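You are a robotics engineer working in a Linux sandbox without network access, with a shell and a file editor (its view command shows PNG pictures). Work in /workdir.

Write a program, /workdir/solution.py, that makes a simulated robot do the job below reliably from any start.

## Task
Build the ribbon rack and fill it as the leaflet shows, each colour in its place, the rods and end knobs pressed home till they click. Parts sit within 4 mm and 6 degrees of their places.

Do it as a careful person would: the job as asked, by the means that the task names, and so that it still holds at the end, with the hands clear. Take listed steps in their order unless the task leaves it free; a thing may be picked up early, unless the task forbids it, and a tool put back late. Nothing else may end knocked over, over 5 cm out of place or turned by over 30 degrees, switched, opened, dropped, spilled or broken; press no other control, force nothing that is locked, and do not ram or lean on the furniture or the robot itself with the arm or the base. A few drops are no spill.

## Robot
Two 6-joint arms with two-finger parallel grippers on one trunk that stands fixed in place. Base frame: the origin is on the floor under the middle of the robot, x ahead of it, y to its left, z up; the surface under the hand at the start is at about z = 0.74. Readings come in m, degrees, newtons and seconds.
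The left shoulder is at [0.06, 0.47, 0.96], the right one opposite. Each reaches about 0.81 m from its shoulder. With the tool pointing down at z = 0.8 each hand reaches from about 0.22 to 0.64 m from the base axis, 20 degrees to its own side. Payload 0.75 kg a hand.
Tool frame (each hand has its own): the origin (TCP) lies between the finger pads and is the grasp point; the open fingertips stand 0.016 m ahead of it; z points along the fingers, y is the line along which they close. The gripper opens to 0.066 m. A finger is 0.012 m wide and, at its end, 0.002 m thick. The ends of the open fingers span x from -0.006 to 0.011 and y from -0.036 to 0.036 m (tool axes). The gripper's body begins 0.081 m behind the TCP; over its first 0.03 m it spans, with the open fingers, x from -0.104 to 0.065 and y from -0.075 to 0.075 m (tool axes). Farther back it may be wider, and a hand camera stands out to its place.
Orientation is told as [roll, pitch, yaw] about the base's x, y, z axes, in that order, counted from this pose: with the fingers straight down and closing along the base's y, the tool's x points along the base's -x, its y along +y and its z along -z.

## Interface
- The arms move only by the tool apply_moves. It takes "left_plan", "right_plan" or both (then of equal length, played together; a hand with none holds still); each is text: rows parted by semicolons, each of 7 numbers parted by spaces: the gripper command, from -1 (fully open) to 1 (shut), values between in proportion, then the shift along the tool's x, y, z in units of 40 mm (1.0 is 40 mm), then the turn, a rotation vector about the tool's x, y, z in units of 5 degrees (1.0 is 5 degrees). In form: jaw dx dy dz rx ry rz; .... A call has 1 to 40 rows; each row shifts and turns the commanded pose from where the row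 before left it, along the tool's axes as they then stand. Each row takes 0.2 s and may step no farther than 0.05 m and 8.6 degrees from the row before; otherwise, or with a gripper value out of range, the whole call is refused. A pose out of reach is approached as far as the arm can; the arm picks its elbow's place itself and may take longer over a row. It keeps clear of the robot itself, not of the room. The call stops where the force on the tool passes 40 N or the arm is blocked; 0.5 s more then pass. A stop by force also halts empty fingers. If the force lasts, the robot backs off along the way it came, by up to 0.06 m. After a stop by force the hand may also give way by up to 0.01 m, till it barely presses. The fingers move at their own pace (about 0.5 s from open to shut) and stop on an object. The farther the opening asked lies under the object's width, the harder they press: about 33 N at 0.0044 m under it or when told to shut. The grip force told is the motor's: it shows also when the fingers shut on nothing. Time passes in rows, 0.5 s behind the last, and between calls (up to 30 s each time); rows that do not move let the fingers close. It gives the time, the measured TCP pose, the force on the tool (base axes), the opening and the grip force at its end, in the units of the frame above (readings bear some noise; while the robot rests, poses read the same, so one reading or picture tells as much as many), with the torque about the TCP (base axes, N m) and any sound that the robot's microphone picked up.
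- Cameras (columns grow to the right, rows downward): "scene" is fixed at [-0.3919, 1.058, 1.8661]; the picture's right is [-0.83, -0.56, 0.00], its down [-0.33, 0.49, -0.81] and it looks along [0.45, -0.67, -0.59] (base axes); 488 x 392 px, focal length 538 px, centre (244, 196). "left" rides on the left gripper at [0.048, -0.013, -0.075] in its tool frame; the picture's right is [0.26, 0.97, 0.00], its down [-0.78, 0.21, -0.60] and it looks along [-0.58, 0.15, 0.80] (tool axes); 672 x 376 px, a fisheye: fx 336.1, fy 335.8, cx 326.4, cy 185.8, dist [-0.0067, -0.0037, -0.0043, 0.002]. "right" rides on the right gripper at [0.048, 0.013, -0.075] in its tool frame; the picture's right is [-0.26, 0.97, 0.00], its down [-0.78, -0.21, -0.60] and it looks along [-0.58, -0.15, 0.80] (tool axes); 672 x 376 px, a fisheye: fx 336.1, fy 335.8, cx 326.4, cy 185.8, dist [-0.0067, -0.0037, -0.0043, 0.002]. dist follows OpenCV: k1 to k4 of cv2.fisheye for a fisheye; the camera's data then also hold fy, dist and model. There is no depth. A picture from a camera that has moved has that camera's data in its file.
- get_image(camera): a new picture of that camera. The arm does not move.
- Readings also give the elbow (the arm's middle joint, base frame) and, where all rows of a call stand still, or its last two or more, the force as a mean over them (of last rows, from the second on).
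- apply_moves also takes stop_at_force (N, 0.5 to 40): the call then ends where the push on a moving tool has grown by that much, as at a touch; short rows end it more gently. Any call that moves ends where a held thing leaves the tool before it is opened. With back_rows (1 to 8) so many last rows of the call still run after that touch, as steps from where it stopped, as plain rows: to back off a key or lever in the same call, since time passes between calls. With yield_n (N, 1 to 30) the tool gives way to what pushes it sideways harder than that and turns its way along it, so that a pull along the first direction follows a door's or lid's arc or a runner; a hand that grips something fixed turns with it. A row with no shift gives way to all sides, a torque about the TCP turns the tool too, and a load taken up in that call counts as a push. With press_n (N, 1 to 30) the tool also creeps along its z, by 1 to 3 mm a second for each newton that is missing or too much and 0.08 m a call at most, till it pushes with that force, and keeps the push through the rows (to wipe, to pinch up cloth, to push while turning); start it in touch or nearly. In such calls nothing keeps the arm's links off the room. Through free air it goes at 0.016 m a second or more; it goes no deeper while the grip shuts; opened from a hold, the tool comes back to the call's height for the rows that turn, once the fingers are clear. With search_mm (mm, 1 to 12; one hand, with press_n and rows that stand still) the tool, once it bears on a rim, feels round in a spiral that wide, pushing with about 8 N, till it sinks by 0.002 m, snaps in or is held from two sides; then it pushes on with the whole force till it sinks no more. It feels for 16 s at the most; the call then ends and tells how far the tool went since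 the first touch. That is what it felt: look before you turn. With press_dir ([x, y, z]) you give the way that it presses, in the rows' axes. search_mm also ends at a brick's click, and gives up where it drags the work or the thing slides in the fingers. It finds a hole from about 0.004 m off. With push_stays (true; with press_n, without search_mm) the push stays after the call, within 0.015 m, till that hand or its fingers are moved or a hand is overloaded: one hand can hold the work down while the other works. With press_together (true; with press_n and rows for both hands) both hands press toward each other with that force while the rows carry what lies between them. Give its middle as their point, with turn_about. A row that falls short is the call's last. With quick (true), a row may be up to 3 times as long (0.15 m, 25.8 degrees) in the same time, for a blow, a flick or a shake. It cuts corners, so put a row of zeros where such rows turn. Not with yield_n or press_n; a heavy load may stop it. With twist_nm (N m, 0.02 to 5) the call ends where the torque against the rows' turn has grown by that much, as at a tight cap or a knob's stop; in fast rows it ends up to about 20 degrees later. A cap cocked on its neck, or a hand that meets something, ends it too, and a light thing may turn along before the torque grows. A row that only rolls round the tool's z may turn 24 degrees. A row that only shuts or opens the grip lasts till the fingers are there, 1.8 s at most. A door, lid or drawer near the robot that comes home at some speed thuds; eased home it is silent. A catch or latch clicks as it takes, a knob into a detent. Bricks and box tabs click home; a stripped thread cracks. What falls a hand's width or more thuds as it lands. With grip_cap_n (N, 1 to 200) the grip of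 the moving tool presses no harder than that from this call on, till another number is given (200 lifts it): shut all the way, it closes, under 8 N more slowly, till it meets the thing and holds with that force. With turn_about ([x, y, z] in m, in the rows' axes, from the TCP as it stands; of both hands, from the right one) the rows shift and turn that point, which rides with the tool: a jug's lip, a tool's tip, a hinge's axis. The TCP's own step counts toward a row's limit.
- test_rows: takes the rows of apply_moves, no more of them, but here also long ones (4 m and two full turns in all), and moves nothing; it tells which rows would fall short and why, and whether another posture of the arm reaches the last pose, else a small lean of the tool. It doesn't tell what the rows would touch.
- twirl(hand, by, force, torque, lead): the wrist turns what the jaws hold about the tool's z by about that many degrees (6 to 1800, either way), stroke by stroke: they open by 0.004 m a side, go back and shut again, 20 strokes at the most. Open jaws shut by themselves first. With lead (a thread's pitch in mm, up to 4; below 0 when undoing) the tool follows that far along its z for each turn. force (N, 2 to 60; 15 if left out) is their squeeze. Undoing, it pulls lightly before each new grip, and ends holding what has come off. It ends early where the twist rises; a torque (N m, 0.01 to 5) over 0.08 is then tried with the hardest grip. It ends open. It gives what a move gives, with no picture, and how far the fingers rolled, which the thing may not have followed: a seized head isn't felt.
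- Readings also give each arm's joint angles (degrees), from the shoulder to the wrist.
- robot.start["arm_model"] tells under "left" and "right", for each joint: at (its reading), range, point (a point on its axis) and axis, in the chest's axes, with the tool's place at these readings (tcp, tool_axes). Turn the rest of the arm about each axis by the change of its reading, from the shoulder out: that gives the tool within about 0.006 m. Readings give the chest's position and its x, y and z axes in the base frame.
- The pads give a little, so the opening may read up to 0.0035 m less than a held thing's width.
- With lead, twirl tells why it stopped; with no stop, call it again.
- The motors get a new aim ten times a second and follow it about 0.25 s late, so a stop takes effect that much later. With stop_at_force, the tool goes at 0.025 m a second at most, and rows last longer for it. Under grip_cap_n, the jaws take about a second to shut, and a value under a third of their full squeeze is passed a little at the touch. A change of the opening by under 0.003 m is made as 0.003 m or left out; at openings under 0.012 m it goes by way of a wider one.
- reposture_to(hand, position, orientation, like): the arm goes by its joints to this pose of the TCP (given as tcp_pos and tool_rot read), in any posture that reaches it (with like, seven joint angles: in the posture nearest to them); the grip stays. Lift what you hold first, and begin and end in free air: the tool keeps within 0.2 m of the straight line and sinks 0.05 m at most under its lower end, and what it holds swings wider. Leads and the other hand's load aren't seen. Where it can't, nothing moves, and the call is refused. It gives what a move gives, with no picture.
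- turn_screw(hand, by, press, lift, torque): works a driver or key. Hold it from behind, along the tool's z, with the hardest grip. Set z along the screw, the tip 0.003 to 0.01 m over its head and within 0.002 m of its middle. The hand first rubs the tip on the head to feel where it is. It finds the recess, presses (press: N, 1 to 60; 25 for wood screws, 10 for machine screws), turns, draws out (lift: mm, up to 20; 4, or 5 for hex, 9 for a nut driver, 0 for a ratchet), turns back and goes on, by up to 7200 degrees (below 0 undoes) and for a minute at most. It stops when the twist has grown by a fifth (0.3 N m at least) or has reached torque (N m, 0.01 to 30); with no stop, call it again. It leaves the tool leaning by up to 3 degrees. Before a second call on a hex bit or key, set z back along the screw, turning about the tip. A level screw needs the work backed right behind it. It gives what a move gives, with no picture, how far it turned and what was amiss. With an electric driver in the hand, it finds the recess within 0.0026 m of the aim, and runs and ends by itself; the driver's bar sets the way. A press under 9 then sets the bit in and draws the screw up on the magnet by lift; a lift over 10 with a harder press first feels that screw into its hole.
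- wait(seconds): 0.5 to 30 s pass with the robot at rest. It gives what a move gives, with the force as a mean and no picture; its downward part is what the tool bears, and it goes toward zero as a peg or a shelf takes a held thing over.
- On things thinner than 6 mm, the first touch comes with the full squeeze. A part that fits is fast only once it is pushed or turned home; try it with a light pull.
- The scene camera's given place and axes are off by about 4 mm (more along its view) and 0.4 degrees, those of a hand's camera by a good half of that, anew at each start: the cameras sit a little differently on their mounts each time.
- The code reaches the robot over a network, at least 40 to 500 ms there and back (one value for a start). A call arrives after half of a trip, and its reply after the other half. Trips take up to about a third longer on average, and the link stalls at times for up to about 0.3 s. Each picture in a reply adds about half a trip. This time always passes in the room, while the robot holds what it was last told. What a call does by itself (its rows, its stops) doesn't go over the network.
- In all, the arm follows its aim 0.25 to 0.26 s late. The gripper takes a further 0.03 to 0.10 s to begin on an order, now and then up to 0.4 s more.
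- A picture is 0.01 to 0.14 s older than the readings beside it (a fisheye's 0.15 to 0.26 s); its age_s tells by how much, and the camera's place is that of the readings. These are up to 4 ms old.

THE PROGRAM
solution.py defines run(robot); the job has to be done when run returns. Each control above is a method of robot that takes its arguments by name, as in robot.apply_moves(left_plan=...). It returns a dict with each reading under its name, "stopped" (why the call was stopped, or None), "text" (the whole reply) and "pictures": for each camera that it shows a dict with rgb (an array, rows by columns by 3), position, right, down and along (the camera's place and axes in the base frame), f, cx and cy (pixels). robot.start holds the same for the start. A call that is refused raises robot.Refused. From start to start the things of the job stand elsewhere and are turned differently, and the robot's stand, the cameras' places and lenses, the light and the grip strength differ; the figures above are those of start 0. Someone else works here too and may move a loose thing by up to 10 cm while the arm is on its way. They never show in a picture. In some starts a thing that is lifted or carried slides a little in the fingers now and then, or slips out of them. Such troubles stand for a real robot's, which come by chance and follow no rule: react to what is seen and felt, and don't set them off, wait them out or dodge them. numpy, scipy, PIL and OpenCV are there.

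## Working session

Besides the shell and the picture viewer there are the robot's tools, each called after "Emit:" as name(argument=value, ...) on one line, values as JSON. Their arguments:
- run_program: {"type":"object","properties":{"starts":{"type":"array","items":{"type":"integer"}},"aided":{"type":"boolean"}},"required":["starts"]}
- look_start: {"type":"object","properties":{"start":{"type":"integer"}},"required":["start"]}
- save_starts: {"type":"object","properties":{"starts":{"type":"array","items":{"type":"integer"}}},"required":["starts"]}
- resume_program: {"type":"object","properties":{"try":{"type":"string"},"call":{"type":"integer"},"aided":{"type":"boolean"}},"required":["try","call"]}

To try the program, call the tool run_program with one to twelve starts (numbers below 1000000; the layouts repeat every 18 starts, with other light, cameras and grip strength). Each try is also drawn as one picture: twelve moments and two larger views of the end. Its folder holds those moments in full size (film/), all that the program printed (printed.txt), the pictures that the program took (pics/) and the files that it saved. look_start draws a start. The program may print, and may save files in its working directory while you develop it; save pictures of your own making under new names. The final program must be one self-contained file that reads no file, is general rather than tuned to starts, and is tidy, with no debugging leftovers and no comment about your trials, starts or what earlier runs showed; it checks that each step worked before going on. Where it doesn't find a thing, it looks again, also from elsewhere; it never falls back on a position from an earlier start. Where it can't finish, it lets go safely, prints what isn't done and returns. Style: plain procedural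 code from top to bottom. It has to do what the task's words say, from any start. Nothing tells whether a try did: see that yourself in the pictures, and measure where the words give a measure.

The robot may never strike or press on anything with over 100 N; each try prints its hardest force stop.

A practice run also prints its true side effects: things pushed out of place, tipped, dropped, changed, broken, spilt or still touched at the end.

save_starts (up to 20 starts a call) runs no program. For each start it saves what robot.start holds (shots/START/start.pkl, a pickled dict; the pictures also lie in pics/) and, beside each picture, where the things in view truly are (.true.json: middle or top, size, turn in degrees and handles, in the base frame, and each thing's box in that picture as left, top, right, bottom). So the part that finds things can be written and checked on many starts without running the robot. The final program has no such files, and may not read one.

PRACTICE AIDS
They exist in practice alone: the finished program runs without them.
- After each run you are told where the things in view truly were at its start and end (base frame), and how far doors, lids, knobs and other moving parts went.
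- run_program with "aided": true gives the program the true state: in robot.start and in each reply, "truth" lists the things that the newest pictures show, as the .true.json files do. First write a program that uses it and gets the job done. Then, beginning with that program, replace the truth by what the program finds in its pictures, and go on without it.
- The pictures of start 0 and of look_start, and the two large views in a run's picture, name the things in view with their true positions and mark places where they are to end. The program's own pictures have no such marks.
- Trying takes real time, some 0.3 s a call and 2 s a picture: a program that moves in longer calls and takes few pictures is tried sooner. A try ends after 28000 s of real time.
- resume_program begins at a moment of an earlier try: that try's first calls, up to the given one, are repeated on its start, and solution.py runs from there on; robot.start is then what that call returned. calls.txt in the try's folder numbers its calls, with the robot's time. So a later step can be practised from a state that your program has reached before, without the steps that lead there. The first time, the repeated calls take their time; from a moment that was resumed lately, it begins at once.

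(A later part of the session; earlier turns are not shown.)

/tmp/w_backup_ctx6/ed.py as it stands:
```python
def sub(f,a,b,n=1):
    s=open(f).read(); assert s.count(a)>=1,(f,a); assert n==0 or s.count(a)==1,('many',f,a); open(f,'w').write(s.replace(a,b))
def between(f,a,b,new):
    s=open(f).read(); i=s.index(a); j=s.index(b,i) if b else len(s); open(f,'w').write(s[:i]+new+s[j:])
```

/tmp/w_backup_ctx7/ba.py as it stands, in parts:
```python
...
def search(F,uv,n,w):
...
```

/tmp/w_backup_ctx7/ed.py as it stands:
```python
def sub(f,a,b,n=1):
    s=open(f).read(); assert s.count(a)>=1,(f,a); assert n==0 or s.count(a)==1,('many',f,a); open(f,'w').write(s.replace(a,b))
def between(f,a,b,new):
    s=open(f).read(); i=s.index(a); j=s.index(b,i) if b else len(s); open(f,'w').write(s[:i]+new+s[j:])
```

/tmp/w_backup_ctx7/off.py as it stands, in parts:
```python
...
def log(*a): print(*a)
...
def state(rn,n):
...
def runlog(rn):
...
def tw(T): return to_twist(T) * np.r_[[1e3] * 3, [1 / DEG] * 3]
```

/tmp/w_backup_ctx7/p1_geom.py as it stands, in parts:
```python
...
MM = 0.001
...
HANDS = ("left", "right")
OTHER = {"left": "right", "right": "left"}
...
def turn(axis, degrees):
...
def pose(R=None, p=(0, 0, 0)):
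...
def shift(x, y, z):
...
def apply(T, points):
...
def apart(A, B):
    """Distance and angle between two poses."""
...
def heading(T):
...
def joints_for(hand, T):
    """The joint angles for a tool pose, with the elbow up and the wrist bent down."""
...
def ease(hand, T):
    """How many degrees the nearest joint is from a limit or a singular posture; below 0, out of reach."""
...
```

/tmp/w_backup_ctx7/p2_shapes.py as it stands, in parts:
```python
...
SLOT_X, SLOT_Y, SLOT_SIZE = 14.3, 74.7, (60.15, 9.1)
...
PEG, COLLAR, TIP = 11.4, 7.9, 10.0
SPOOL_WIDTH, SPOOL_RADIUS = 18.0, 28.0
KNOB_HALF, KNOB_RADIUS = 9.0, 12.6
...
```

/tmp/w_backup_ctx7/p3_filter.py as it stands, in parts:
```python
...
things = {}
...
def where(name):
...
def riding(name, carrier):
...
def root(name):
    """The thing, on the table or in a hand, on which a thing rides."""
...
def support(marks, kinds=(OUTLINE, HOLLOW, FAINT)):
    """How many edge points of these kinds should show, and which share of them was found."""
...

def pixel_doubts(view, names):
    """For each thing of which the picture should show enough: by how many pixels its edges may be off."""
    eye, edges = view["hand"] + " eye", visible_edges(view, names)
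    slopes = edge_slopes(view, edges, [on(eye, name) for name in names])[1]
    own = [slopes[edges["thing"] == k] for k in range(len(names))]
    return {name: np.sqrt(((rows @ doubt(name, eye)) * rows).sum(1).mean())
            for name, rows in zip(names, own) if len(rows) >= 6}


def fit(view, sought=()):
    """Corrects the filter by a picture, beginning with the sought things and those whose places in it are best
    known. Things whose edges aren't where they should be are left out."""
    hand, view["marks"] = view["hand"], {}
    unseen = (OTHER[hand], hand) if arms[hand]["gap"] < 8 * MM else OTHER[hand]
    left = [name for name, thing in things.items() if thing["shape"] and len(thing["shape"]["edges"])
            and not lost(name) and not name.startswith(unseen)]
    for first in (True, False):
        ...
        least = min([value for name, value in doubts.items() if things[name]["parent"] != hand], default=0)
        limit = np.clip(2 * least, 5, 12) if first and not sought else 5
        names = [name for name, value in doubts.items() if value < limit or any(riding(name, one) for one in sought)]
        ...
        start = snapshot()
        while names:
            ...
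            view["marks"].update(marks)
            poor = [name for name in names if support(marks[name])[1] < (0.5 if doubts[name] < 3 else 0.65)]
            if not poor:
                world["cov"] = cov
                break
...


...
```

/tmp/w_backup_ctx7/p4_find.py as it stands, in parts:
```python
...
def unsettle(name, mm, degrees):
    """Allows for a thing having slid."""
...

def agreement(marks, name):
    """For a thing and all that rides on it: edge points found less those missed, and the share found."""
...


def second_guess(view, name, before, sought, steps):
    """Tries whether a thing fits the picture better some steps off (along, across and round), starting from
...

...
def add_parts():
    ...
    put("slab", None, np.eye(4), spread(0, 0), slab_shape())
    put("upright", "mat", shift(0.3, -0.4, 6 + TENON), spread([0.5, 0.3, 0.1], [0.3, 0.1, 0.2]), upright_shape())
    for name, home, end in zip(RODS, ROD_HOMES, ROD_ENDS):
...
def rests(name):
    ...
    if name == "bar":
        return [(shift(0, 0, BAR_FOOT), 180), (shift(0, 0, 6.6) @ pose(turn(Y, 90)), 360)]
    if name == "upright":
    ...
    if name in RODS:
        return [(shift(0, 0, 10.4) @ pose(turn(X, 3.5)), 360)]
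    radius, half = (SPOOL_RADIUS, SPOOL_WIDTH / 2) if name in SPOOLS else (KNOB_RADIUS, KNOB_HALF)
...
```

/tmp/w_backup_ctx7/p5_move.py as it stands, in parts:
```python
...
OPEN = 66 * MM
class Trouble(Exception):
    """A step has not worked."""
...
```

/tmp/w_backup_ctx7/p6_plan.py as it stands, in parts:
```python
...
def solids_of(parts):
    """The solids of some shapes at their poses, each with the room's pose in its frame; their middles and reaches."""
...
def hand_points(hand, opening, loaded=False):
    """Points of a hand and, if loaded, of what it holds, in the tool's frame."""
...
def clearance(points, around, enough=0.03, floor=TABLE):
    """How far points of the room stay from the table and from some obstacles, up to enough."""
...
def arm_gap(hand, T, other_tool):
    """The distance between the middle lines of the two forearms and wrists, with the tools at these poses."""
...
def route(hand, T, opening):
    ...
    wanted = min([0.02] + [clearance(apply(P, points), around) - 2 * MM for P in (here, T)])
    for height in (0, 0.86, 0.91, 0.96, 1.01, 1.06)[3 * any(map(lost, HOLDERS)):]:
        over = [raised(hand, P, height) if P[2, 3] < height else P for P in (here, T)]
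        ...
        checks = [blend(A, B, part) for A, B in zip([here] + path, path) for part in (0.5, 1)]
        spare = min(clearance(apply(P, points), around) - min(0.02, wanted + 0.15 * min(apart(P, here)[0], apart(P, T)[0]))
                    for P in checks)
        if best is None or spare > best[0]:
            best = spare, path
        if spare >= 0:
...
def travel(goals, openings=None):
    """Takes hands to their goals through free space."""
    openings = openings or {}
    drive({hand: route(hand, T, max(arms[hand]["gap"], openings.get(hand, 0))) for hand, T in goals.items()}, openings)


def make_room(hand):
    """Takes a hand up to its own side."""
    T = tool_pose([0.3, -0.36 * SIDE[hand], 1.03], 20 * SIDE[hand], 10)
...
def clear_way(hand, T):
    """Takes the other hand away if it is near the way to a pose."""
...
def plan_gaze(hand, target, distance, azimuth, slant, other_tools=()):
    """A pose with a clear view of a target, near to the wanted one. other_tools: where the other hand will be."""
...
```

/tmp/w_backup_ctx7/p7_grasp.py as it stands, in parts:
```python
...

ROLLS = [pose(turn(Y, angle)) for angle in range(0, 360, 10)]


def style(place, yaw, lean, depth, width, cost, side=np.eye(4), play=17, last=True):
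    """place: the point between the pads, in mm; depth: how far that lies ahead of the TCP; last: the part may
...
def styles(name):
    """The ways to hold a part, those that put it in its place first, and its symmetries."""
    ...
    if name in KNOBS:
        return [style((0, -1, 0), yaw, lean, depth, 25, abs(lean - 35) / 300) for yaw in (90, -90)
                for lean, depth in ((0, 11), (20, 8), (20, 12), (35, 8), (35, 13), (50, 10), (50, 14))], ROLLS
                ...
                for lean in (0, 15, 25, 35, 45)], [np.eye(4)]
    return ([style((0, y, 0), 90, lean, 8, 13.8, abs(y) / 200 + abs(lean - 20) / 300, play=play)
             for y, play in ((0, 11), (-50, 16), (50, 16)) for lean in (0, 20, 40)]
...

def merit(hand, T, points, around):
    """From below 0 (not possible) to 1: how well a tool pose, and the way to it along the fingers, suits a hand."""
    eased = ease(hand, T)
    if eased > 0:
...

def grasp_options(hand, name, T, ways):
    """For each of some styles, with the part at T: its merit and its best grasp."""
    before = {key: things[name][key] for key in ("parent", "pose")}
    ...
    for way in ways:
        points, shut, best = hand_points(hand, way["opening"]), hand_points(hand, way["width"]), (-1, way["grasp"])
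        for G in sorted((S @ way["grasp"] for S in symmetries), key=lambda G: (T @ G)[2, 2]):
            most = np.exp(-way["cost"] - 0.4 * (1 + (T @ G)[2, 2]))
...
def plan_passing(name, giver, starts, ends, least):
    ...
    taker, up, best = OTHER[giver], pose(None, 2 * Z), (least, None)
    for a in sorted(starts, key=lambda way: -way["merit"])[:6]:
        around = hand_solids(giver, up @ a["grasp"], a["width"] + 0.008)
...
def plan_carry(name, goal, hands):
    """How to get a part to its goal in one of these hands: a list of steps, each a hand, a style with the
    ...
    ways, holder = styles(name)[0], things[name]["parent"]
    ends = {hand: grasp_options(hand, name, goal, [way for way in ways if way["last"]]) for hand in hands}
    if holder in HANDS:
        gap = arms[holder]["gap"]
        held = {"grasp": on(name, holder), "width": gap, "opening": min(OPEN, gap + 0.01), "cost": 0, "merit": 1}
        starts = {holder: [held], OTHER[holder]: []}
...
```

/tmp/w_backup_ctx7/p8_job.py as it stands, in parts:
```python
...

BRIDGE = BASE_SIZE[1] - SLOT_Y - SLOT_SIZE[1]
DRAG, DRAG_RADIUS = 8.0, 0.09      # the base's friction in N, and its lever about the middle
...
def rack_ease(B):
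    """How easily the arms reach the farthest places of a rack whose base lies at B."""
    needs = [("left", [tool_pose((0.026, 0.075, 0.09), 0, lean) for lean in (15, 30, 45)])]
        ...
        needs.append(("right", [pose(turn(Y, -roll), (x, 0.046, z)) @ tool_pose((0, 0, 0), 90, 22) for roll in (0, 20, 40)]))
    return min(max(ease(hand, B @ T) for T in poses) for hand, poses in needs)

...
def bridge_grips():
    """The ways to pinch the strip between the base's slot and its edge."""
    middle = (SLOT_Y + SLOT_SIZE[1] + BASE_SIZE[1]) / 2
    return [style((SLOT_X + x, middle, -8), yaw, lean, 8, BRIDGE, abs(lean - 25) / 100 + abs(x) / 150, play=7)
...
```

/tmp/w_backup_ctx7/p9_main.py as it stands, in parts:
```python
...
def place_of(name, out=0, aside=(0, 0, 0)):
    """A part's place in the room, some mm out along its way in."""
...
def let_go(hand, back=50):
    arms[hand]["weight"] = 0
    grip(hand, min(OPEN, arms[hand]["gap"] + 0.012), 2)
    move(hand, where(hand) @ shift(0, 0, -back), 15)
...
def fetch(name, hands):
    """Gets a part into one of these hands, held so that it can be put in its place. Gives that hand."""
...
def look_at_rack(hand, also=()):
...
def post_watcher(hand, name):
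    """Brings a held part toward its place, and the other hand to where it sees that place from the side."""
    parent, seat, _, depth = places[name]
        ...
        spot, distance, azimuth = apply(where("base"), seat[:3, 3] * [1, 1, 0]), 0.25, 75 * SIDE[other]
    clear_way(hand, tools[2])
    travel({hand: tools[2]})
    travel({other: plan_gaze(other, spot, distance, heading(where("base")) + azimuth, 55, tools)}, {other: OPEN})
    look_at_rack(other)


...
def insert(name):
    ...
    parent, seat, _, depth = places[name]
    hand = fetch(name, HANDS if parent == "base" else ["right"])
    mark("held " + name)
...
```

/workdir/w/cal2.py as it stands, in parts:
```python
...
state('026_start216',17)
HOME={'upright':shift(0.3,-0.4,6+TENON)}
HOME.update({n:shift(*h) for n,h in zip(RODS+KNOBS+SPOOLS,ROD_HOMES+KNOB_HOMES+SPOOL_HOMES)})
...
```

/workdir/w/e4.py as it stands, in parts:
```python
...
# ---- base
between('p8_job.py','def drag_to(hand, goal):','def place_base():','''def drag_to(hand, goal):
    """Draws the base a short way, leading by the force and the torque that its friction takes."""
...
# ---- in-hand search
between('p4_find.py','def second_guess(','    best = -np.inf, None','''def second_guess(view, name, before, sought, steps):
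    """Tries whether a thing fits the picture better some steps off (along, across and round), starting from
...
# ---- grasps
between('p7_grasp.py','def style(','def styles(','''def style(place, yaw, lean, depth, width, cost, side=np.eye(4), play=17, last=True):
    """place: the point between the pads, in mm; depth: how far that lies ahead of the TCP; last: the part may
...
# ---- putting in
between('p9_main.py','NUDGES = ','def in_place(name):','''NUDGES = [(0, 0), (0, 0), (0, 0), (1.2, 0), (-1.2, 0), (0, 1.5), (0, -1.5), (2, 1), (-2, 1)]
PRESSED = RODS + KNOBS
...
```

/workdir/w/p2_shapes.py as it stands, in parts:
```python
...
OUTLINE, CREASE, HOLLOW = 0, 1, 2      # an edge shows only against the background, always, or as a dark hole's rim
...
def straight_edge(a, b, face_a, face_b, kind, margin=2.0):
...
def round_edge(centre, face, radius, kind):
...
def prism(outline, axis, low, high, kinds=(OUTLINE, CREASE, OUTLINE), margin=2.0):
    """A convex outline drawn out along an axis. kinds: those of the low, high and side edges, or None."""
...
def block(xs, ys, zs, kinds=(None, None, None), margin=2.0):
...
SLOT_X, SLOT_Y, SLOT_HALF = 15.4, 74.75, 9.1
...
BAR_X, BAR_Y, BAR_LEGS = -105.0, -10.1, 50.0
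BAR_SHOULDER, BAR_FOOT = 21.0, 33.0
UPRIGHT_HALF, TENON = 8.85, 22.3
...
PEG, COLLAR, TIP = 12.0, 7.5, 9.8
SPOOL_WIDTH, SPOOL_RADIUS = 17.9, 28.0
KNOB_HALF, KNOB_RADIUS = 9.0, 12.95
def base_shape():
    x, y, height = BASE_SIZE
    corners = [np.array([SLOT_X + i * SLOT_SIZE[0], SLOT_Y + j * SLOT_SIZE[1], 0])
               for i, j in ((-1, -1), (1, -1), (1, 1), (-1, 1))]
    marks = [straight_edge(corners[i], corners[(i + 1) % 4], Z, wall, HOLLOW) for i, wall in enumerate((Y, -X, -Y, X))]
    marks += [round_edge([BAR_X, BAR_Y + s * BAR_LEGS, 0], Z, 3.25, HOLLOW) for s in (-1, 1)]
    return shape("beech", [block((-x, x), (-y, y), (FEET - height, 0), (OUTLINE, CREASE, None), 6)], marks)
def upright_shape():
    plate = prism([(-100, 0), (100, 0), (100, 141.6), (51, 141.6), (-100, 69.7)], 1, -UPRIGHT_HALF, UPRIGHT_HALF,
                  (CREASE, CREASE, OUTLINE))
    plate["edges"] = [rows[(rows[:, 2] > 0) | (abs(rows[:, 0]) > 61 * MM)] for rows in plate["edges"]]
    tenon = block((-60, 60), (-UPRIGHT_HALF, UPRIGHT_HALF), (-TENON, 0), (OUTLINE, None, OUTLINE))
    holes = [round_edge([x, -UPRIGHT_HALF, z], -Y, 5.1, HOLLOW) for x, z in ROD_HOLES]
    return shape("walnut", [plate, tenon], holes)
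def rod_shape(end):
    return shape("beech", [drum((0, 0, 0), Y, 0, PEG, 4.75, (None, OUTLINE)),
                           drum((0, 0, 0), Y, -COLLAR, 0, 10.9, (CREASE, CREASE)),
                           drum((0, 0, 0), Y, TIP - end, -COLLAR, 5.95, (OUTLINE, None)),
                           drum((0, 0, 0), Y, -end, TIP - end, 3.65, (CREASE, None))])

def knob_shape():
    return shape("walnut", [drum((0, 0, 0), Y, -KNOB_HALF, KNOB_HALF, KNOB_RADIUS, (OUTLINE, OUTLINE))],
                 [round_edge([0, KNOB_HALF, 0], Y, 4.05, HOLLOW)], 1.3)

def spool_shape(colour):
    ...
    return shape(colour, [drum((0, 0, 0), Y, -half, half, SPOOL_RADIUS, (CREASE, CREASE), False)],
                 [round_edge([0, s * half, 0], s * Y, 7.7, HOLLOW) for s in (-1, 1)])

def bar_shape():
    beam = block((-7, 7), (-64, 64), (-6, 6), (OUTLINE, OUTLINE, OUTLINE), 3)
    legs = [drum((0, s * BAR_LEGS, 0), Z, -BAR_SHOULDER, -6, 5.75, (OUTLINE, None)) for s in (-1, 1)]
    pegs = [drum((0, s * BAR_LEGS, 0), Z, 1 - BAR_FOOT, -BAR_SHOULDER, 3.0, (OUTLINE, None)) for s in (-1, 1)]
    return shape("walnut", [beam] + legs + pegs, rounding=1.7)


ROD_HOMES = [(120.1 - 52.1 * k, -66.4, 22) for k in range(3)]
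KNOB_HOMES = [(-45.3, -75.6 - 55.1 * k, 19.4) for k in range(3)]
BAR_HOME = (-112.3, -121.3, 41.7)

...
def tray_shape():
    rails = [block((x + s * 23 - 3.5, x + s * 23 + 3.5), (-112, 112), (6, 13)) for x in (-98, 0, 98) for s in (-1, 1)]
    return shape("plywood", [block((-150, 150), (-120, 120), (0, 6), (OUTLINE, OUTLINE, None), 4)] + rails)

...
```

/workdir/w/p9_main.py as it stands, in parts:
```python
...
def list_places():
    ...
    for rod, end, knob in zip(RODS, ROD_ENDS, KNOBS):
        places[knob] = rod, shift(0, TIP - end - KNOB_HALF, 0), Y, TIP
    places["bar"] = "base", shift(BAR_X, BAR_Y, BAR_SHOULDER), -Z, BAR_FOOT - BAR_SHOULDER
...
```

```bash
cd /workdir/w; python3 - <<'E'
from ed import *
f='p2_shapes.py'
sub(f,'SPOOL_WIDTH, SPOOL_RADIUS = 17.9, 28.0','SPOOL_WIDTH, SPOOL_RADIUS = 18.0, 28.0')
sub(f,'''    corners = [np.array([SLOT_X + i * SLOT_SIZE[0], SLOT_Y + j * SLOT_SIZE[1], 0])
               for i, j in ((-1, -1), (1, -1), (1, 1), (-1, 1))]
    marks = [straight_edge(corners[i], corners[(i + 1) % 4], Z, wall, HOLLOW) for i, wall in enumerate((Y, -X, -Y, X))]
    marks += [round_edge([BAR_X, BAR_Y + s * BAR_LEGS, 0], Z, 3.25, HOLLOW) for s in (-1, 1)]''',
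'''    rim = np.array([(-45.9, 64.7, 0), (74.0, 64.7, 0), (74.0, 84.6, 0), (-45.9, 84.6, 0)])
    marks = [straight_edge(rim[i], rim[(i + 1) % 4], Z, wall, HOLLOW) for i, wall in enumerate((Y, -X, -Y, X))]
    marks += [round_edge([BAR_X, BAR_Y + s * BAR_LEGS, 0], Z, 3.3, HOLLOW) for s in (-1, 1)]''')
sub(f,'prism([(-100, 0), (100, 0), (100, 141.6), (51, 141.6), (-100, 69.7)]','prism([(-99.7, 0), (99.7, 0), (99.7, 141.2), (50.7, 141.2), (-99.7, 69.6)]')
sub(f,'block((-60, 60), (-UPRIGHT_HALF','block((-59.8, 59.8), (-UPRIGHT_HALF')
sub(f,'-Y, 5.1, HOLLOW','-Y, 5.0, HOLLOW')
sub(f,'PEG, 4.75,','PEG, 5.0,'); sub(f,'-COLLAR, 0, 10.9,','-COLLAR, 0, 10.95,'); sub(f,'-COLLAR, 5.95,','-COLLAR, 6.0,'); sub(f,'TIP - end, 3.65,','TIP - end, 3.95,')
sub(f,'Y, 4.05, HOLLOW)], 1.3)','Y, 4.15, HOLLOW)], 2.1)')
sub(f,'s * Y, 7.7, HOLLOW','s * Y, 7.9, HOLLOW')
sub(f,'block((-7, 7), (-64, 64), (-6, 6),','block((-7, 7), (-64, 64), (-7, 7),')
sub(f,'-BAR_SHOULDER, -6, 5.75,','-BAR_SHOULDER, -7, 6.1,')
sub(f,'-BAR_SHOULDER, 3.0,','-BAR_SHOULDER, 3.1,')
sub(f,'rounding=1.7','rounding=2.8')
sub(f,'ROD_HOMES = [(120.1 - 52.1 * k, -66.4, 22)','ROD_HOMES = [(119.7 - 52.1 * k, -66.3, 22.3)')
sub(f,'(-45.3, -75.6 - 55.1 * k, 19.4)','(-45.3, -75.9 - 55.2 * k, 19.4)')
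sub(f,'-121.3, 41.7)','-121.3, 41.0)')
sub(f,'(-120, 120), (0, 6), (OUTLINE, OUTLINE, None), 4)','(-120, 120), (1.1, 6), (OUTLINE, OUTLINE, None), 4)')
f='p4_find.py'
sub(f,'shift(0.3, -0.4, 6 + TENON)','shift(-0.3, -0.6, 7 + TENON)')
sub(f,'shift(0, 0, 6.6) @','shift(0, 0, 7) @')
sub(f,'shift(0, 0, 10.4) @ pose(turn(X, 3.5))','shift(0, 0, 11.2) @ pose(turn(X, 3.5))')
f='p8_job.py'
sub(f,'SLOT_Y - SLOT_SIZE[1]','SLOT_Y - SLOT_HALF'); sub(f,'SLOT_Y + SLOT_SIZE[1]','SLOT_Y + SLOT_HALF')
f='p9_main.py'
sub(f,'shift(0, TIP - end - KNOB_HALF, 0), Y, TIP','shift(0, -end, 0), Y, KNOB_HALF')
f='p7_grasp.py'
sub(f,'depth, 25, abs(lean - 35)','depth, 25.6, abs(lean - 35)')
E
for s in 216 222; do grep -B3 "== held" ../runs/026_start$s/log.txt | grep -E "held| g (2|3)[0-9]" | awk '/held/{print $3,$4,g} {g=$(NF-2)}' | tr '\n' ';'; echo; done
sed -i "s/^HOME={'upright':shift(0.3,-0.4,6+TENON)}/HOME={'upright':shift(-0.3,-0.6,7+TENON)}/" cal2.py
```

```text
upright call 17.6;rod 1 10.6;rod 2 10.6;rod 3 10.6;spool 6 54.1;spool 11 54.3;spool 2 54.3;spool 9 54.3;spool 8 54.6;spool 3 54.3;spool 5 54.3;spool 4 54.3;spool 10 54.3;spool 7 54.3;spool 1 54.6;spool 12 54.6;knob 1 24.6;knob 2 24.6;knob 3 24.9;bar call 12.8;
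upright call 17.6;rod 1 10.4;rod 2 10.6;rod 3 10.4;spool 6 54.3;spool 11 54.3;spool 2 54.3;spool 9 54.3;spool 8 54.3;spool 3 54.3;spool 5 54.3;spool 4 53.2;spool 10 54.3;spool 7 54.3;spool 1 54.6;spool 12 54.6;knob 1 24.6;knob 2 24.9;knob 3 24.9;bar call 12.9;bar call bar;
```

```bash
cd /workdir/w; python3 - <<'E'
from ed import *
f='p7_grasp.py'
between(f,'    return ([style((0, y, 0), 90, lean, 8, 13.8','\n\ndef merit','''    return ([style((0, -52, 0), 90, lean, 6, 13.8, abs(lean - 35) / 300, play=14) for lean in (20, 35, 50)]
            + [style((0, y, 0), 90, lean, 6, 13.8, abs(lean - 30) / 300, last=False) for y in (0, 52) for lean in (0, 20, 40)]
            + [style((0, -52, 0), 90, 0, 6, 13.8, 0.1, last=False)]
            + [style((0, y, 0), yaw, lean, 11, 13.8, 0, pose(turn(Y, 90)), 12, False)
               for y in (-24, 24) for yaw in (90, -90) for lean in (0, 20, 40)]), [np.eye(4), pose(turn(Z, 180))]
''')
sub(f,'key=lambda way: -way["merit"])[:6]:','key=lambda way: -way["merit"]):',0)
f='p9_main.py'
sub(f,'hand = fetch(name, HANDS if parent == "base" else ["right"])','hand = fetch(name, HANDS if name == "upright" else ["right"])')
E
cat > t19.py <<'E'
from off import *
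import re
for s in (217,229,232,220,219,222,224,230,216,221):
    rn=f'026_start{s}'; txt=open(f'/workdir/runs/{rn}/log.txt').read()
    n=int(re.search(r'== done knob 3 call (\d+)',txt).group(1)); state(rn,n)
    name='bar'; ways=styles(name)[0]; goal=place_of(name)
    print(s,'base',tw(where('base')).round()[[0,1,5]],'end',np.array([w['merit'] for w in grasp_options('right',name,goal,ways[:3])]),end=' ')
    t=time.time()
    try: print([(h,round(w['merit'],2),[i for i,x in enumerate(ways) if any(np.allclose(S@x['grasp'],w['grasp']) for S in styles(name)[1])]) for h,w,c,m in plan_carry(name,goal,['right'])],round(time.time()-t,1))
    except Trouble as e: print(e)
E
python3 t19.py
```

```text
217 base [387. -49. -10.] end [ 0.25  0.21 -0.77] [('left', np.float64(0.59), [2]), ('right', np.float64(0.21), [1])] 0.3
229 base [439. -24.  -6.] end [0.3  0.37 0.36] [('left', np.float64(0.85), [1]), ('right', np.float64(0.36), [2])] 0.3
232 base [ 333. -109.  -18.] end [-1 -1 -1] there is no way to carry the bar
220 base [432. -54.   2.] end [0.39 0.57 0.67] [('left', np.float64(0.42), [1]), ('right', np.float64(0.67), [2])] 0.3
219 base [398. -19. -12.] end [ 0.23  0.02 -0.77] there is no way to carry the bar
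222 base [431. -16. -18.] end [ 0.3  -0.86 -0.76] [('left', np.float64(0.44), [2]), ('right', np.float64(0.3), [0])] 0.2
224 base [394. -41.  -6.] end [ 0.24  0.3  -0.76] [('left', np.float64(0.38), [13]), ('right', np.float64(0.3), [1])] 0.2
230 base [354.   3. -10.] end [ 0.12 -0.86 -1.  ] [('left', np.float64(0.67), [2]), ('right', np.float64(0.12), [0])] 0.3
216 base [404. -47. -10.] end [ 0.2   0.3  -0.76] [('right', np.float64(0.36), [1])] 0.2
221 base [355. -37. -12.] end [-0.02 -0.86 -1.  ] there is no way to carry the bar
```

```bash
cd /workdir/w; cat > t23.py <<'E'
from off import *
import re
for s in (217,219,222,221,220):
    rn=f'026_start{s}'; txt=open(f'/workdir/runs/{rn}/log.txt').read()
    n=int(re.search(r'== done knob 3 call (\d+)',txt).group(1)); state(rn,n)
    name='bar'; goal=place_of(name); things[name].update(parent=None,pose=goal)
    print(s,'base',tw(where('base')).round()[[0,1,5]])
    for lean in (10,20,35,50):
        w=style((0,-52,0),90,lean,6,13.8,0,play=14); T=goal@w['grasp']; P=hand_points('right',w['opening'])
        cl={}
        for o in things:
            if things[o]['shape'] and not riding(o,'right') and not riding(o,'left') and o!='bar':
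                a=solids_of([(things[o]['shape'],where(o))]); c=clearance(apply(T,P),a,0.02,0),clearance(apply(T,P[P[:,2]<-0.03]),a,0.02,0)
                if c[0]<0.0199: cl[o]=np.round(np.array(c)*1e3)
        print('  ',lean,'q',joints_for('right',T).round(),'ease %.0f %.0f'%(ease('right',T),ease('right',T@shift(0,0,-50))),cl)
E
python3 t23.py
```

```text
217 base [387. -49. -10.]
   10 q [ 59.  27. 108.   6.  36. -26.] ease 24 31 {'base': array([10., 20.]), 'rod 1': array([14., 18.]), 'knob 1': array([5., 9.]), 'spool 8': array([10., 10.])}
   20 q [ 57.  24. 116.  20.  23. -41.] ease 11 18 {'base': array([ 9., 20.]), 'rod 1': array([15., 19.]), 'knob 1': array([ 6., 10.]), 'spool 8': array([18., 18.])}
   35 q [  54.   23.  126.   92.   15. -114.] ease 3 5 {'base': array([ 9., 20.]), 'slab': array([13., 13.]), 'rod 1': array([16., 20.]), 'knob 1': array([ 7., 13.])}
   50 q [  50.   26.  133.  135.   33. -161.] ease -15 -7 {'base': array([ 9., 20.]), 'slab': array([-1., -1.]), 'rod 1': array([19., 20.]), 'knob 1': array([11., 20.])}
219 base [398. -19. -12.]
   10 q [ 61.  31.  99.   4.  41. -20.] ease 29 35 {'base': array([10., 20.]), 'rod 1': array([14., 17.]), 'knob 1': array([5., 8.]), 'spool 8': array([9., 9.])}
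   20 q [ 59.  28. 108.  14.  26. -30.] ease 14 20 {'base': array([ 9., 20.]), 'rod 1': array([15., 18.]), 'knob 1': array([6., 9.]), 'spool 8': array([17., 17.])}
   35 q [ 57.  26. 119.  79.  12. -97.] ease 0 2 {'base': array([ 9., 20.]), 'slab': array([13., 13.]), 'rod 1': array([16., 20.]), 'knob 1': array([ 7., 14.]), 'spool 8': array([19., 20.])}
   50 q [  54.   28.  127.  140.   28. -159.] ease -20 -14 {'base': array([ 9., 20.]), 'slab': array([4., 4.]), 'rod 1': array([20., 20.]), 'knob 1': array([11., 20.]), 'spool 8': array([18., 20.])}
222 base [431. -16. -18.]
   10 q [ 59.  35.  91.   3.  44. -15.] ease 32 38 {'base': array([10., 20.]), 'rod 1': array([14., 18.]), 'knob 1': array([5., 9.]), 'spool 8': array([10., 10.])}
   20 q [ 58.  32. 101.  10.  29. -22.] ease 17 22 {'base': array([ 9., 20.]), 'rod 1': array([14., 19.]), 'knob 1': array([ 5., 10.]), 'spool 8': array([19., 19.])}
   35 q [ 56.  29. 113.  63.  10. -76.] ease -2 0 {'base': array([ 9., 20.]), 'rod 1': array([16., 20.]), 'knob 1': array([ 7., 13.])}
   50 q [  54.   31.  121.  146.   24. -160.] ease -26 -22 {'base': array([ 9., 20.]), 'slab': array([20., 20.]), 'rod 1': array([20., 20.]), 'knob 1': array([10., 20.])}
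221 base [355. -37. -12.]
   10 q [ 65.  26. 108.   4.  36. -16.] ease 24 31 {'base': array([10., 20.]), 'slab': array([6., 6.]), 'rod 1': array([14., 17.]), 'knob 1': array([5., 8.]), 'spool 8': array([10., 10.])}
   20 q [ 64.  23. 116.  13.  21. -25.] ease 9 16 {'base': array([ 9., 20.]), 'slab': array([4., 4.]), 'rod 1': array([15., 18.]), 'knob 1': array([6., 9.]), 'spool 8': array([18., 18.])}
   35 q [  61.   22.  127.  108.   10. -122.] ease -2 -2 {'base': array([ 9., 20.]), 'slab': array([0., 0.]), 'rod 1': array([17., 20.]), 'knob 1': array([ 8., 15.])}
   50 q [  59.   25.  135.  153.   32. -168.] ease -33 -27 {'base': array([ 9., 20.]), 'slab': array([-7., -7.]), 'knob 1': array([12., 20.])}
220 base [432. -54.   2.]
   10 q [ 49.  29. 104.  11.  41. -50.] ease 29 36 {'base': array([10., 20.]), 'rod 1': array([15., 18.]), 'knob 1': array([ 6., 10.]), 'spool 8': array([10., 10.])}
   20 q [ 46.  26. 110.  28.  32. -68.] ease 20 26 {'base': array([ 9., 20.]), 'rod 1': array([16., 20.]), 'knob 1': array([ 6., 11.]), 'spool 8': array([17., 17.])}
   35 q [  41.   26.  118.   67.   29. -110.] ease 17 22 {'base': array([ 9., 20.]), 'rod 1': array([17., 20.]), 'knob 1': array([ 8., 14.]), 'spool 8': array([20., 20.])}
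   50 q [  35.   30.  123.   97.   40. -144.] ease 23 22 {'base': array([ 9., 20.]), 'knob 1': array([12., 20.]), 'spool 8': array([18., 20.])}
```

```bash
cd /workdir/w; sed -n '/== done knob 3/,/== done bar/p' ../runs/026_start222/log.txt | sed 's/ s[0-9]*:[0-9./]*//g' | cut -c1-175 | head -42
```

```text
== done knob 3 call 528
step left bar merit 0.5 G [ -0. -53.   8. 127. 127.   0.] q [ 24.  14. 133.   6.  31. -61.]
  #529 l t904 n11 at [331. 341. 853.] err [-0.4 -0.9  0.3 -0.2  0.2 -0.1] F [4.7, -3.0, -0.7] gap 30.0 g 0.2
  #530 l see mat:131/0.98 base:36/0.61 bar:62/1.00 up:21/0.95
  #531 l t906 n3 at [332. 339. 811.] err [-0.1 -0.6 -0.1 -0.1  0.2  0. ] F [1.6, -0.3, 2.7] gap 30.0 g 0.2
  #532 l see mat:148/0.98 base:37/0.51 bar:81/0.98 up:13/0.92
  #533 l t909 n3 at [331. 338. 787.] err [-1.2 -0.2 -0.4  0.1  0.2 -0. ] F [1.4, -0.6, 3.5] gap 30.0 g 0.0
  #534 l t910 n0 at [331. 338. 787.] err  F [0.9, 1.2, 10.6] gap 12.9 g 28.2
  #535 l t912 n4 at [331. 337. 826.] err [-0.1 -0.1 -0.3  0.1  0.3  0. ] F [0.4, 0.9, -3.9] gap 12.9 g 28.3
== held bar call 535
  #536 l t917 n15 at [310. -43. 878.] err [-0.8 -1.2 -1.4  0.1  0.1  0.2] F [1.2, -3.4, 2.2] gap 12.9 g 27.9
  #537 r t919 n14 at [426. -69. 910.] err [311.7 -33.3 -20.2  19.4   6.5  53.4] F [12.5, -5.1, -1.5] gap 64.1 g 0.1
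  #538 r see mat:23/0.96 base:60/0.95 bar:59/0.95 up:92/0.99 knob2:41/0.91
  #539 l t921 n1 at [301. -45. 875.] err [-9.3 -3.8 31.   1.   0.3  0.3] F [-9.1, 8.7, 2.9] gap 12.9 g 28.3
  #540 r see mat:22/0.95 base:61/0.95 bar:60/0.94 up:90/0.98 knob2:41/0.94
  #541 l see f-1:65/0.74 tray:24/1.00 base:79/0.99 bar:48/1.00 rod1:3/0.32 rod2:4/0.27 knob1:40/0.75 knob2:30/0.83
  #542 l t923 n6 at [301. -46. 874.] err [-9.9 -5.  57.4  0.5  0.1  0.1] F [-8.9, 8.7, 2.9] gap 12.9 g 27.7
  #543 r see mat:22/0.95 base:62/0.95 bar:61/0.98 up:90/0.98 knob2:41/0.94
  #544 l see f-1:70/0.73 tray:24/1.00 base:79/0.99 bar:48/1.00 rod1:2/0.00 rod2:4/0.27 knob1:38/0.74 knob2:30/0.83
  #545 l t926 n6 at [300. -46. 875.] err [-10.5  -4.9  57.8   0.7  -0.3   0.2] F [-10.2, 8.9, 4.5] gap 12.9 g 28.0
  #546 r see mat:20/0.95 base:62/0.95 bar:61/0.99 up:90/0.98 knob2:41/0.97
  #547 l see f-1:70/0.74 tray:24/1.00 base:80/0.99 bar:48/1.00 rod1:2/0.00 rod2:3/0.00 knob1:38/0.79 knob2:30/0.90
  #548 l t928 n6 at [300. -46. 875.] err [-10.8  -5.   57.8   0.9  -0.6   0.1] F [-8.3, 8.5, 3.0] gap 12.9 g 28.0
  #549 r see mat:20/0.95 base:62/0.97 bar:61/0.97 up:89/0.97 knob2:41/0.91
  #550 l see f-1:70/0.79 tray:25/1.00 base:80/1.00 bar:48/1.00 rod1:2/0.00 rod2:3/0.00 knob1:38/0.79 knob2:31/0.94
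  #551 l t930 n6 at [300. -46. 875.] err [-11.1  -5.1  57.8   0.9  -0.8   0.1] F [-8.1, 9.7, 5.0] gap 12.9 g 27.5
  #552 r see mat:20/0.95 base:62/0.97 bar:60/0.97 up:89/0.97 knob2:41/0.93
  #553 l see f-1:70/0.69 tray:25/1.00 base:80/0.99 bar:47/1.00 rod1:2/0.00 rod2:3/0.29 knob1:37/0.73 knob2:31/0.97
TROUBLE bar the bar does not line up with its place
  #554 STOP stopped in row 7 (left hand): the force on the tool passed its limit at 40 N (the readings are from after the stop); the commanded pose is now the measured one
TROUBLE bar a move was stopped: stopped in row 7 (left hand): the force on the tool passed its limit at 40 N (the readings are from after the stop); the commanded pose is now 
  #555 l t938 n14 at [ 302.  360. 1032.] err [ 2.2 -0.2  2.3 -1.6 -0.8 -0.8] F [3.5, -2.7, 1.0] gap 12.9 g 27.8
  #556 r t941 n9 at [ 299. -360. 1039.] err [-1.1  0.2  8.6  1.6 -1.6  0.8] F [3.6, 2.8, 1.5] gap 65.8 g 0.1
  #557 r t944 n6 at [ 331. -140. 1013.] err [ 1.6 -0.7  1.1  0.1 -0.  -0.1] F [-3.7, -5.8, -2.9] gap 65.8 g 0.0
  #558 r see mat:24/0.96 tray:94/1.00 base:89/0.96 up:45/1.00 knob1:20/1.00 knob2:22/1.00 knob3:15/0.80
  #559 r t946 n5 at [306. -62. 970.] err [-1.6  0.8 -0.5  0.2 -0.1  0. ] F [-2.7, -6.3, -1.1] gap 65.8 g 0.1
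  #560 r see mat:11/1.00 tray:102/1.00 base:92/0.88 up:52/0.98 knob1:25/1.00 knob2:25/1.00 knob3:18/0.78
step left bar merit 1 G [   0.  -52.    8. -127. -127.    2.] q [ 24. -25. 121.   1.  73.   3.]
== held bar call 560
  #561 r t950 n8 at [ 299. -359. 1029.] err [-0.8  0.9 -1.4  0.3 -0.   0.3] F [3.9, 2.5, 3.0] gap 65.8 g 0.0
  #562 l t954 n12 at [310. -41. 884.] err [-0.6  0.3  4.3 -0.3  0.1  0.2] F [-5.1, 8.8, -0.8] gap 12.9 g 27.7
  #563 r t959 n15 at [114. -35. 928.] err [-0.1  0.4 -2.7  0.1  0.1 -0.2] F [0.0, 2.2, 2.2] gap 65.8 g 0.2
```

```bash
cd /workdir/w; cat > t24.py <<'E'
from off import *
import collections,re
c=collections.Counter()
for s in (216,217,218,219,220,221,222,224,229,230,232,233):
    run,L=runlog(f'026_start{s}')
    for n,e in L.items():
        if 'reply' in e:
            for l in e['reply']['text'].split('\n'):
                k=re.sub(r'[-\d.]+','#',l)[:200]
                if not re.match(r'(left|right)_|clock|chest',k):
                    if c[k]==0: print(s,n,l[:330])
                    c[k]+=1
print([v for v in c.values()])
E
python3 t24.py; grep -hE "^  #[0-9]+ [lr] t" ../runs/026_start*/log.txt | python3 -c "
import sys,re,numpy as np
v=[]
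for l in sys.stdin:
    m=re.search(r'err \[([^\]]*)\]',l)
    if m: e=np.array(m.group(1).split(),float); v.append((np.linalg.norm(e[:3]),np.linalg.norm(e[3:])))
v=np.array(v); print(len(v),np.percentile(v,[50,90,99,99.5],axis=0),np.sort(v[:,0])[-50:].round())"
```

```text
216 1 left joints allow a turn about the tool's z of: [210.0, -130.0]
216 1 right joints allow a turn about the tool's z of: [150.0, -190.0]
216 106 heard: snap
217 197 right hand out of reach, approached as far as the arm can: row 15 (row 15: the arm would meet the robot's body; short by 0.009 m and 0.0 degrees)
219 942 right hand out of reach, approached as far as the arm can: row 4 (row 4: the arm would meet the other arm; short by 0.013 m and 2.0 degrees)
219 944 left hand out of reach, approached as far as the arm can: row 1 (row 1: the arm would meet the other arm; short by 0.02 m and 0.0 degrees)
219 959 stops so far: 1, the hardest at 40 N
219 959 stopped in row 7 (left hand): the force on the tool passed its limit at 40 N (the readings are from after the stop); the commanded pose is now the measured one
229 341 right hand out of reach, approached as far as the arm can: row 30 (row 30: joint 2 at its end (1 is at the shoulder); short by 0.009 m and 1.0 degrees)
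[1668, 3131, 63, 34, 2, 10, 41, 3, 1]
4212 [[ 1.34164079  0.24494897]
 [ 2.99499583  0.46904158]
 [20.33478238  2.27304447]
 [32.38171009  3.68918137]] [ 13.  14.  14.  17.  20.  20.  20.  20.  21.  21.  22.  22.  24.  25.
  25.  26.  26.  26.  26.  26.  26.  27.  27.  28.  28.  29.  30.  32.
  32.  33.  34.  35.  35.  35.  36.  40.  50.  58.  58.  59.  59.  59.
  61.  61.  62.  62.  65.  79. 305. 314.]
```

```bash
cd /workdir/w; python3 - <<'E'
from ed import *
f='p7_grasp.py'
between(f,'    return ([style((0, -52, 0), 90, lean, 6, 13.8','\n\ndef merit','''    return ([style((0, y, 0), 90, lean, 6, 13.8, 0) for y, leans in ((-52, (0, 12, 24, 37, 50)), (52, (0, 12))) for lean in leans]
            + [style((0, y, 0), 90, lean, 6, 13.8, 0, last=False) for y, lean in ((0, 0), (0, 20), (0, 40), (52, 30))]
            + [style((0, y, 0), yaw, lean, 11, 13.8, 0, pose(turn(Y, 90)), 12, False)
               for y in (-24, 24) for yaw in (90, -90) for lean in (0, 20, 40)]), [np.eye(4), pose(turn(Z, 180))]
''')
sub(f,'''def grasp_options(hand, name, T, ways):
    """For each of some styles, with the part at T: its merit and its best grasp."""''','''def grasp_options(hand, name, T, ways, play=OPEN):
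    """For each of some styles, with the part at T and the fingers open by no more than some play: its merit
    and its best grasp."""''')
sub(f,'''        points, shut, best = hand_points(hand, way["opening"]), hand_points(hand, way["width"]), (-1, way["grasp"])
''','''        points, shut = (hand_points(hand, gap) for gap in (min(way["opening"], way["width"] + play), way["width"]))
        best = -1, way["grasp"]
''')
sub(f,'[way for way in ways if way["last"]]) for hand','[way for way in ways if way["last"]], RELEASE) for hand')
sub(f,'"opening": min(OPEN, gap + 0.01)','"opening": min(OPEN, gap + RELEASE)')
sub(f,'ROLLS = [pose(turn(Y, angle)) for angle in range(0, 360, 10)]\n','ROLLS = [pose(turn(Y, angle)) for angle in range(0, 360, 10)]\nRELEASE = 10 * MM      # by so much the fingers open to let go\n')
f='p9_main.py'
sub(f,'hand = fetch(name, HANDS if name == "upright" else ["right"])','hand = fetch(name, HANDS if parent == "base" else ["right"])')
sub(f,'arms[hand]["gap"] + 0.012), 2)','arms[hand]["gap"] + RELEASE + MM), 2)')
sub(f,'''    """Brings a held part toward its place, and the other hand to where it sees that place from the side."""''','''    """Brings the other hand to where it sees a held part's place from the side."""''')
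sub(f,'''    clear_way(hand, tools[2])
    travel({hand: tools[2]})
    travel({other: plan_gaze(other, spot, distance, heading(where("base")) + azimuth, 55, tools)}, {other: OPEN})
    look_at_rack(other)
''','''    T = plan_gaze(other, spot, distance, heading(where("base")) + azimuth, 55, tools)
    clear_way(other, T)
    travel({other: T}, {other: OPEN})
    unsettle("base", 1.5, 0.5)
    look_at_rack(other)
''')
f='p6_plan.py'
sub(f,'''        spare = min(clearance(apply(P, points), around) - min(0.02, wanted + 0.15 * min(apart(P, here)[0], apart(P, T)[0]))
                    for P in checks)
''','''        spare = min(clearance(apply(P, points), around) - min(0.02, wanted + 0.15 * min(apart(P, here)[0], apart(P, T)[0]))
                    for P in checks)
        spare = min([spare] + [(arm_gap(hand, P, where(OTHER[hand])) - gap) / 2 for P in path])
''')
sub(f,'''    for height in (0, 0.86,''','''    gap = min([0.165] + [arm_gap(hand, P, where(OTHER[hand])) - 5 * MM for P in (here, T)])
    for height in (0, 0.86,''')
sub(f,'''for hand, T in goals.items()}, openings)
''','''for hand, T in goals.items()}, openings)
    for hand, T in goals.items():
        if apart(where(hand), T)[0] > 0.03:
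            raise Trouble(f"the {hand} hand has not got where it should")
''')
f='p8_job.py'
sub(f,'''    """How easily the arms reach the farthest places of a rack whose base lies at B."""''','''    """How easily the arms reach the farthest places of a rack whose base lies at B, and the nearest past the slab."""''')
sub(f,'''    return min(max(ease(hand, B @ T) for T in poses) for hand, poses in needs)''','''    nearest = apply(B, np.array([BAR_X, BAR_Y - BAR_LEGS, 0]) * MM)[0] / MM
    return min([nearest - 230] + [max(ease(hand, B @ T) for T in poses) for hand, poses in needs])''')
f='p3_filter.py'
sub(f,'limit = np.clip(2 * least, 5, 12)','limit = np.clip(1.25 * least, 5, 12)')
sub(f,'''            poor = [name for name in names if support(marks[name])[1] < (0.5 if doubts[name] < 3 else 0.65)]
''','''            poor = [name for name in names if support(marks[name])[1] < (0.5 if doubts[name] < 3 else 0.65)
                    or root(name) not in sought and agreement(marks, root(name))[1] < 0.6]
''')
s=open('p4_find.py').read(); i=s.index('def agreement'); j=s.index('def second_guess'); ag=s[i:j]
open('p4_find.py','w').write(s[:i]+s[j:])
sub(f,'def pixel_doubts',ag+'def pixel_doubts')
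E
sed -i "s/ways\[:3\]/ways[:7],RELEASE/; s/plan_carry(name,goal,\['right'\])/plan_carry(name,goal,HANDS)/; s/round(w\['merit'\],2)/'%.2f'%w['merit']/" t19.py; sed -i "s/,end=' ')/,np.array([w['merit'] for w in grasp_options('left',name,goal,ways[:7],RELEASE)]),end=' ')/" t19.py; python3 t19.py
```

```text
217 base [387. -49. -10.] end [-0.06  0.4   0.24  0.18 -0.8   0.03 -0.18] [-0.83 -0.92 -0.9  -0.86 -0.8  -0.92 -0.32] [('left', '0.62', [4]), ('right', '0.18', [3])] 0.6
229 base [439. -24.  -6.] end [-0.06  0.43  0.33  0.44  0.37  0.05 -0.32] [-0.88 -0.92 -0.9  -0.86 -0.8  -0.93 -0.31] [('left', '0.67', [4]), ('right', '0.44', [3])] 0.5
232 base [ 333. -109.  -18.] end [-0.93 -1.   -1.   -1.   -1.   -0.93 -0.92] [-0.91 -1.   -1.   -1.   -1.   -0.93 -0.36] there is no way to carry the bar
220 base [432. -54.   2.] end [-0.05  0.51  0.45  0.66  0.7   0.11 -0.29] [-0.77 -0.92 -0.9  -0.86 -0.8  -0.85 -0.92] [('left', '0.41', [3]), ('right', '0.70', [4])] 0.5
219 base [398. -19. -12.] end [-0.16  0.37  0.23  0.07 -0.8  -0.02 -0.17] [-0.1  -0.92 -0.9  -0.86 -0.8  -0.03 -0.63] there is no way to carry the bar
222 base [431. -16. -18.] end [-0.05  0.46  0.3  -0.86 -0.8  -0.93 -0.92] [-0.03 -0.92 -0.9  -0.86 -0.8   0.05 -0.35] [('left', '0.46', [4]), ('right', '0.30', [2])] 0.5
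224 base [394. -41.  -6.] end [-0.09  0.37  0.25  0.38 -0.8   0.03 -0.33] [-0.83 -0.92 -0.9  -0.86 -0.8  -0.83 -0.41] [('left', '0.38', [14]), ('right', '0.38', [3])] 0.5
230 base [354.   3. -10.] end [-0.05  0.35  0.15 -0.86 -1.    0.02 -0.92] [-0.04  0.22 -0.9  -0.86 -1.    0.07 -0.7 ] [('left', '0.91', [1])] 0.5
216 base [404. -47. -10.] end [ 0.03  0.33  0.27  0.36 -0.8   0.09 -0.35] [-0.81 -0.92 -0.9  -0.86 -0.8  -0.82 -0.49] [('right', '0.29', [3])] 0.5
221 base [355. -37. -12.] end [ 0.01  0.22  0.02 -0.86 -1.   -0.88 -0.92] [ 0.01 -0.92 -0.9  -0.86 -1.    0.09 -0.59] [('left', '0.71', [5])] 0.5
```

```bash
cd /workdir/w; python3 - <<'E'
from ed import *
f='p7_grasp.py'
sub(f,'90, lean, 6, 13.8, 0) for y, leans in ((-52, (0, 12, 24, 37, 50)), (52, (0, 12)))','90, lean, 8, 13.8, 0) for y, leans in ((-56, (0, 12, 24, 37, 50)), (56, (0, 12)))')
E
python3 t19.py
```

```text
217 base [387. -49. -10.] end [ 0.23  0.5   0.33  0.23 -0.78  0.19 -0.11] [-0.84 -0.9  -0.87 -0.83 -0.78 -0.9  -0.18] [('left', '0.59', [4]), ('right', '0.33', [2])] 0.5
229 base [439. -24.  -6.] end [ 0.24  0.54  0.49  0.48  0.37  0.27 -0.18] [-0.84 -0.9  -0.87 -0.83 -0.78 -0.9  -0.17] [('left', '0.65', [4]), ('right', '0.48', [3])] 0.5
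232 base [ 333. -109.  -18.] end [-0.9  -1.   -1.   -1.   -1.   -0.9  -0.84] [-0.86 -1.   -1.   -1.   -1.   -0.9  -0.3 ] there is no way to carry the bar
220 base [432. -54.   2.] end [ 0.16  0.61  0.61  0.65  0.69  0.26 -0.16] [-0.74 -0.9  -0.87 -0.83 -0.78 -0.9  -0.72] [('left', '0.47', [2]), ('right', '0.69', [4])] 0.5
219 base [398. -19. -12.] end [ 0.12  0.46  0.4   0.1  -0.78  0.09 -0.08] [ 0.08 -0.9  -0.87 -0.84 -0.78  0.15 -0.3 ] [('left', '0.90', [5])] 0.5
222 base [431. -16. -18.] end [ 0.24  0.57  0.36 -0.83 -0.78  0.02 -0.83] [ 0.16 -0.9  -0.87 -0.83 -0.78  0.23 -0.2 ] [('left', '0.45', [4]), ('right', '0.36', [2])] 0.5
224 base [394. -41.  -6.] end [ 0.21  0.46  0.4   0.37 -0.78  0.23 -0.17] [-0.82 -0.9  -0.87 -0.83 -0.78 -0.9  -0.2 ] [('left', '0.38', [14]), ('right', '0.40', [2])] 0.5
230 base [354.   3. -10.] end [ 0.21  0.36  0.11 -0.83 -1.    0.08 -0.76] [ 0.16  0.21 -0.87 -0.83 -1.    0.3  -0.34] [('left', '0.90', [5])] 0.5
216 base [404. -47. -10.] end [ 0.2   0.42  0.41  0.36 -0.78  0.25 -0.13] [-0.8  -0.9  -0.87 -0.83 -0.78 -0.85 -0.17] [('right', '0.56', [2])] 0.3
221 base [355. -37. -12.] end [ 0.22  0.15 -0.01 -0.83 -1.    0.01 -0.85] [ 0.13 -0.9  -0.87 -0.83 -1.    0.19 -0.25] [('left', '0.69', [5])] 0.5
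```

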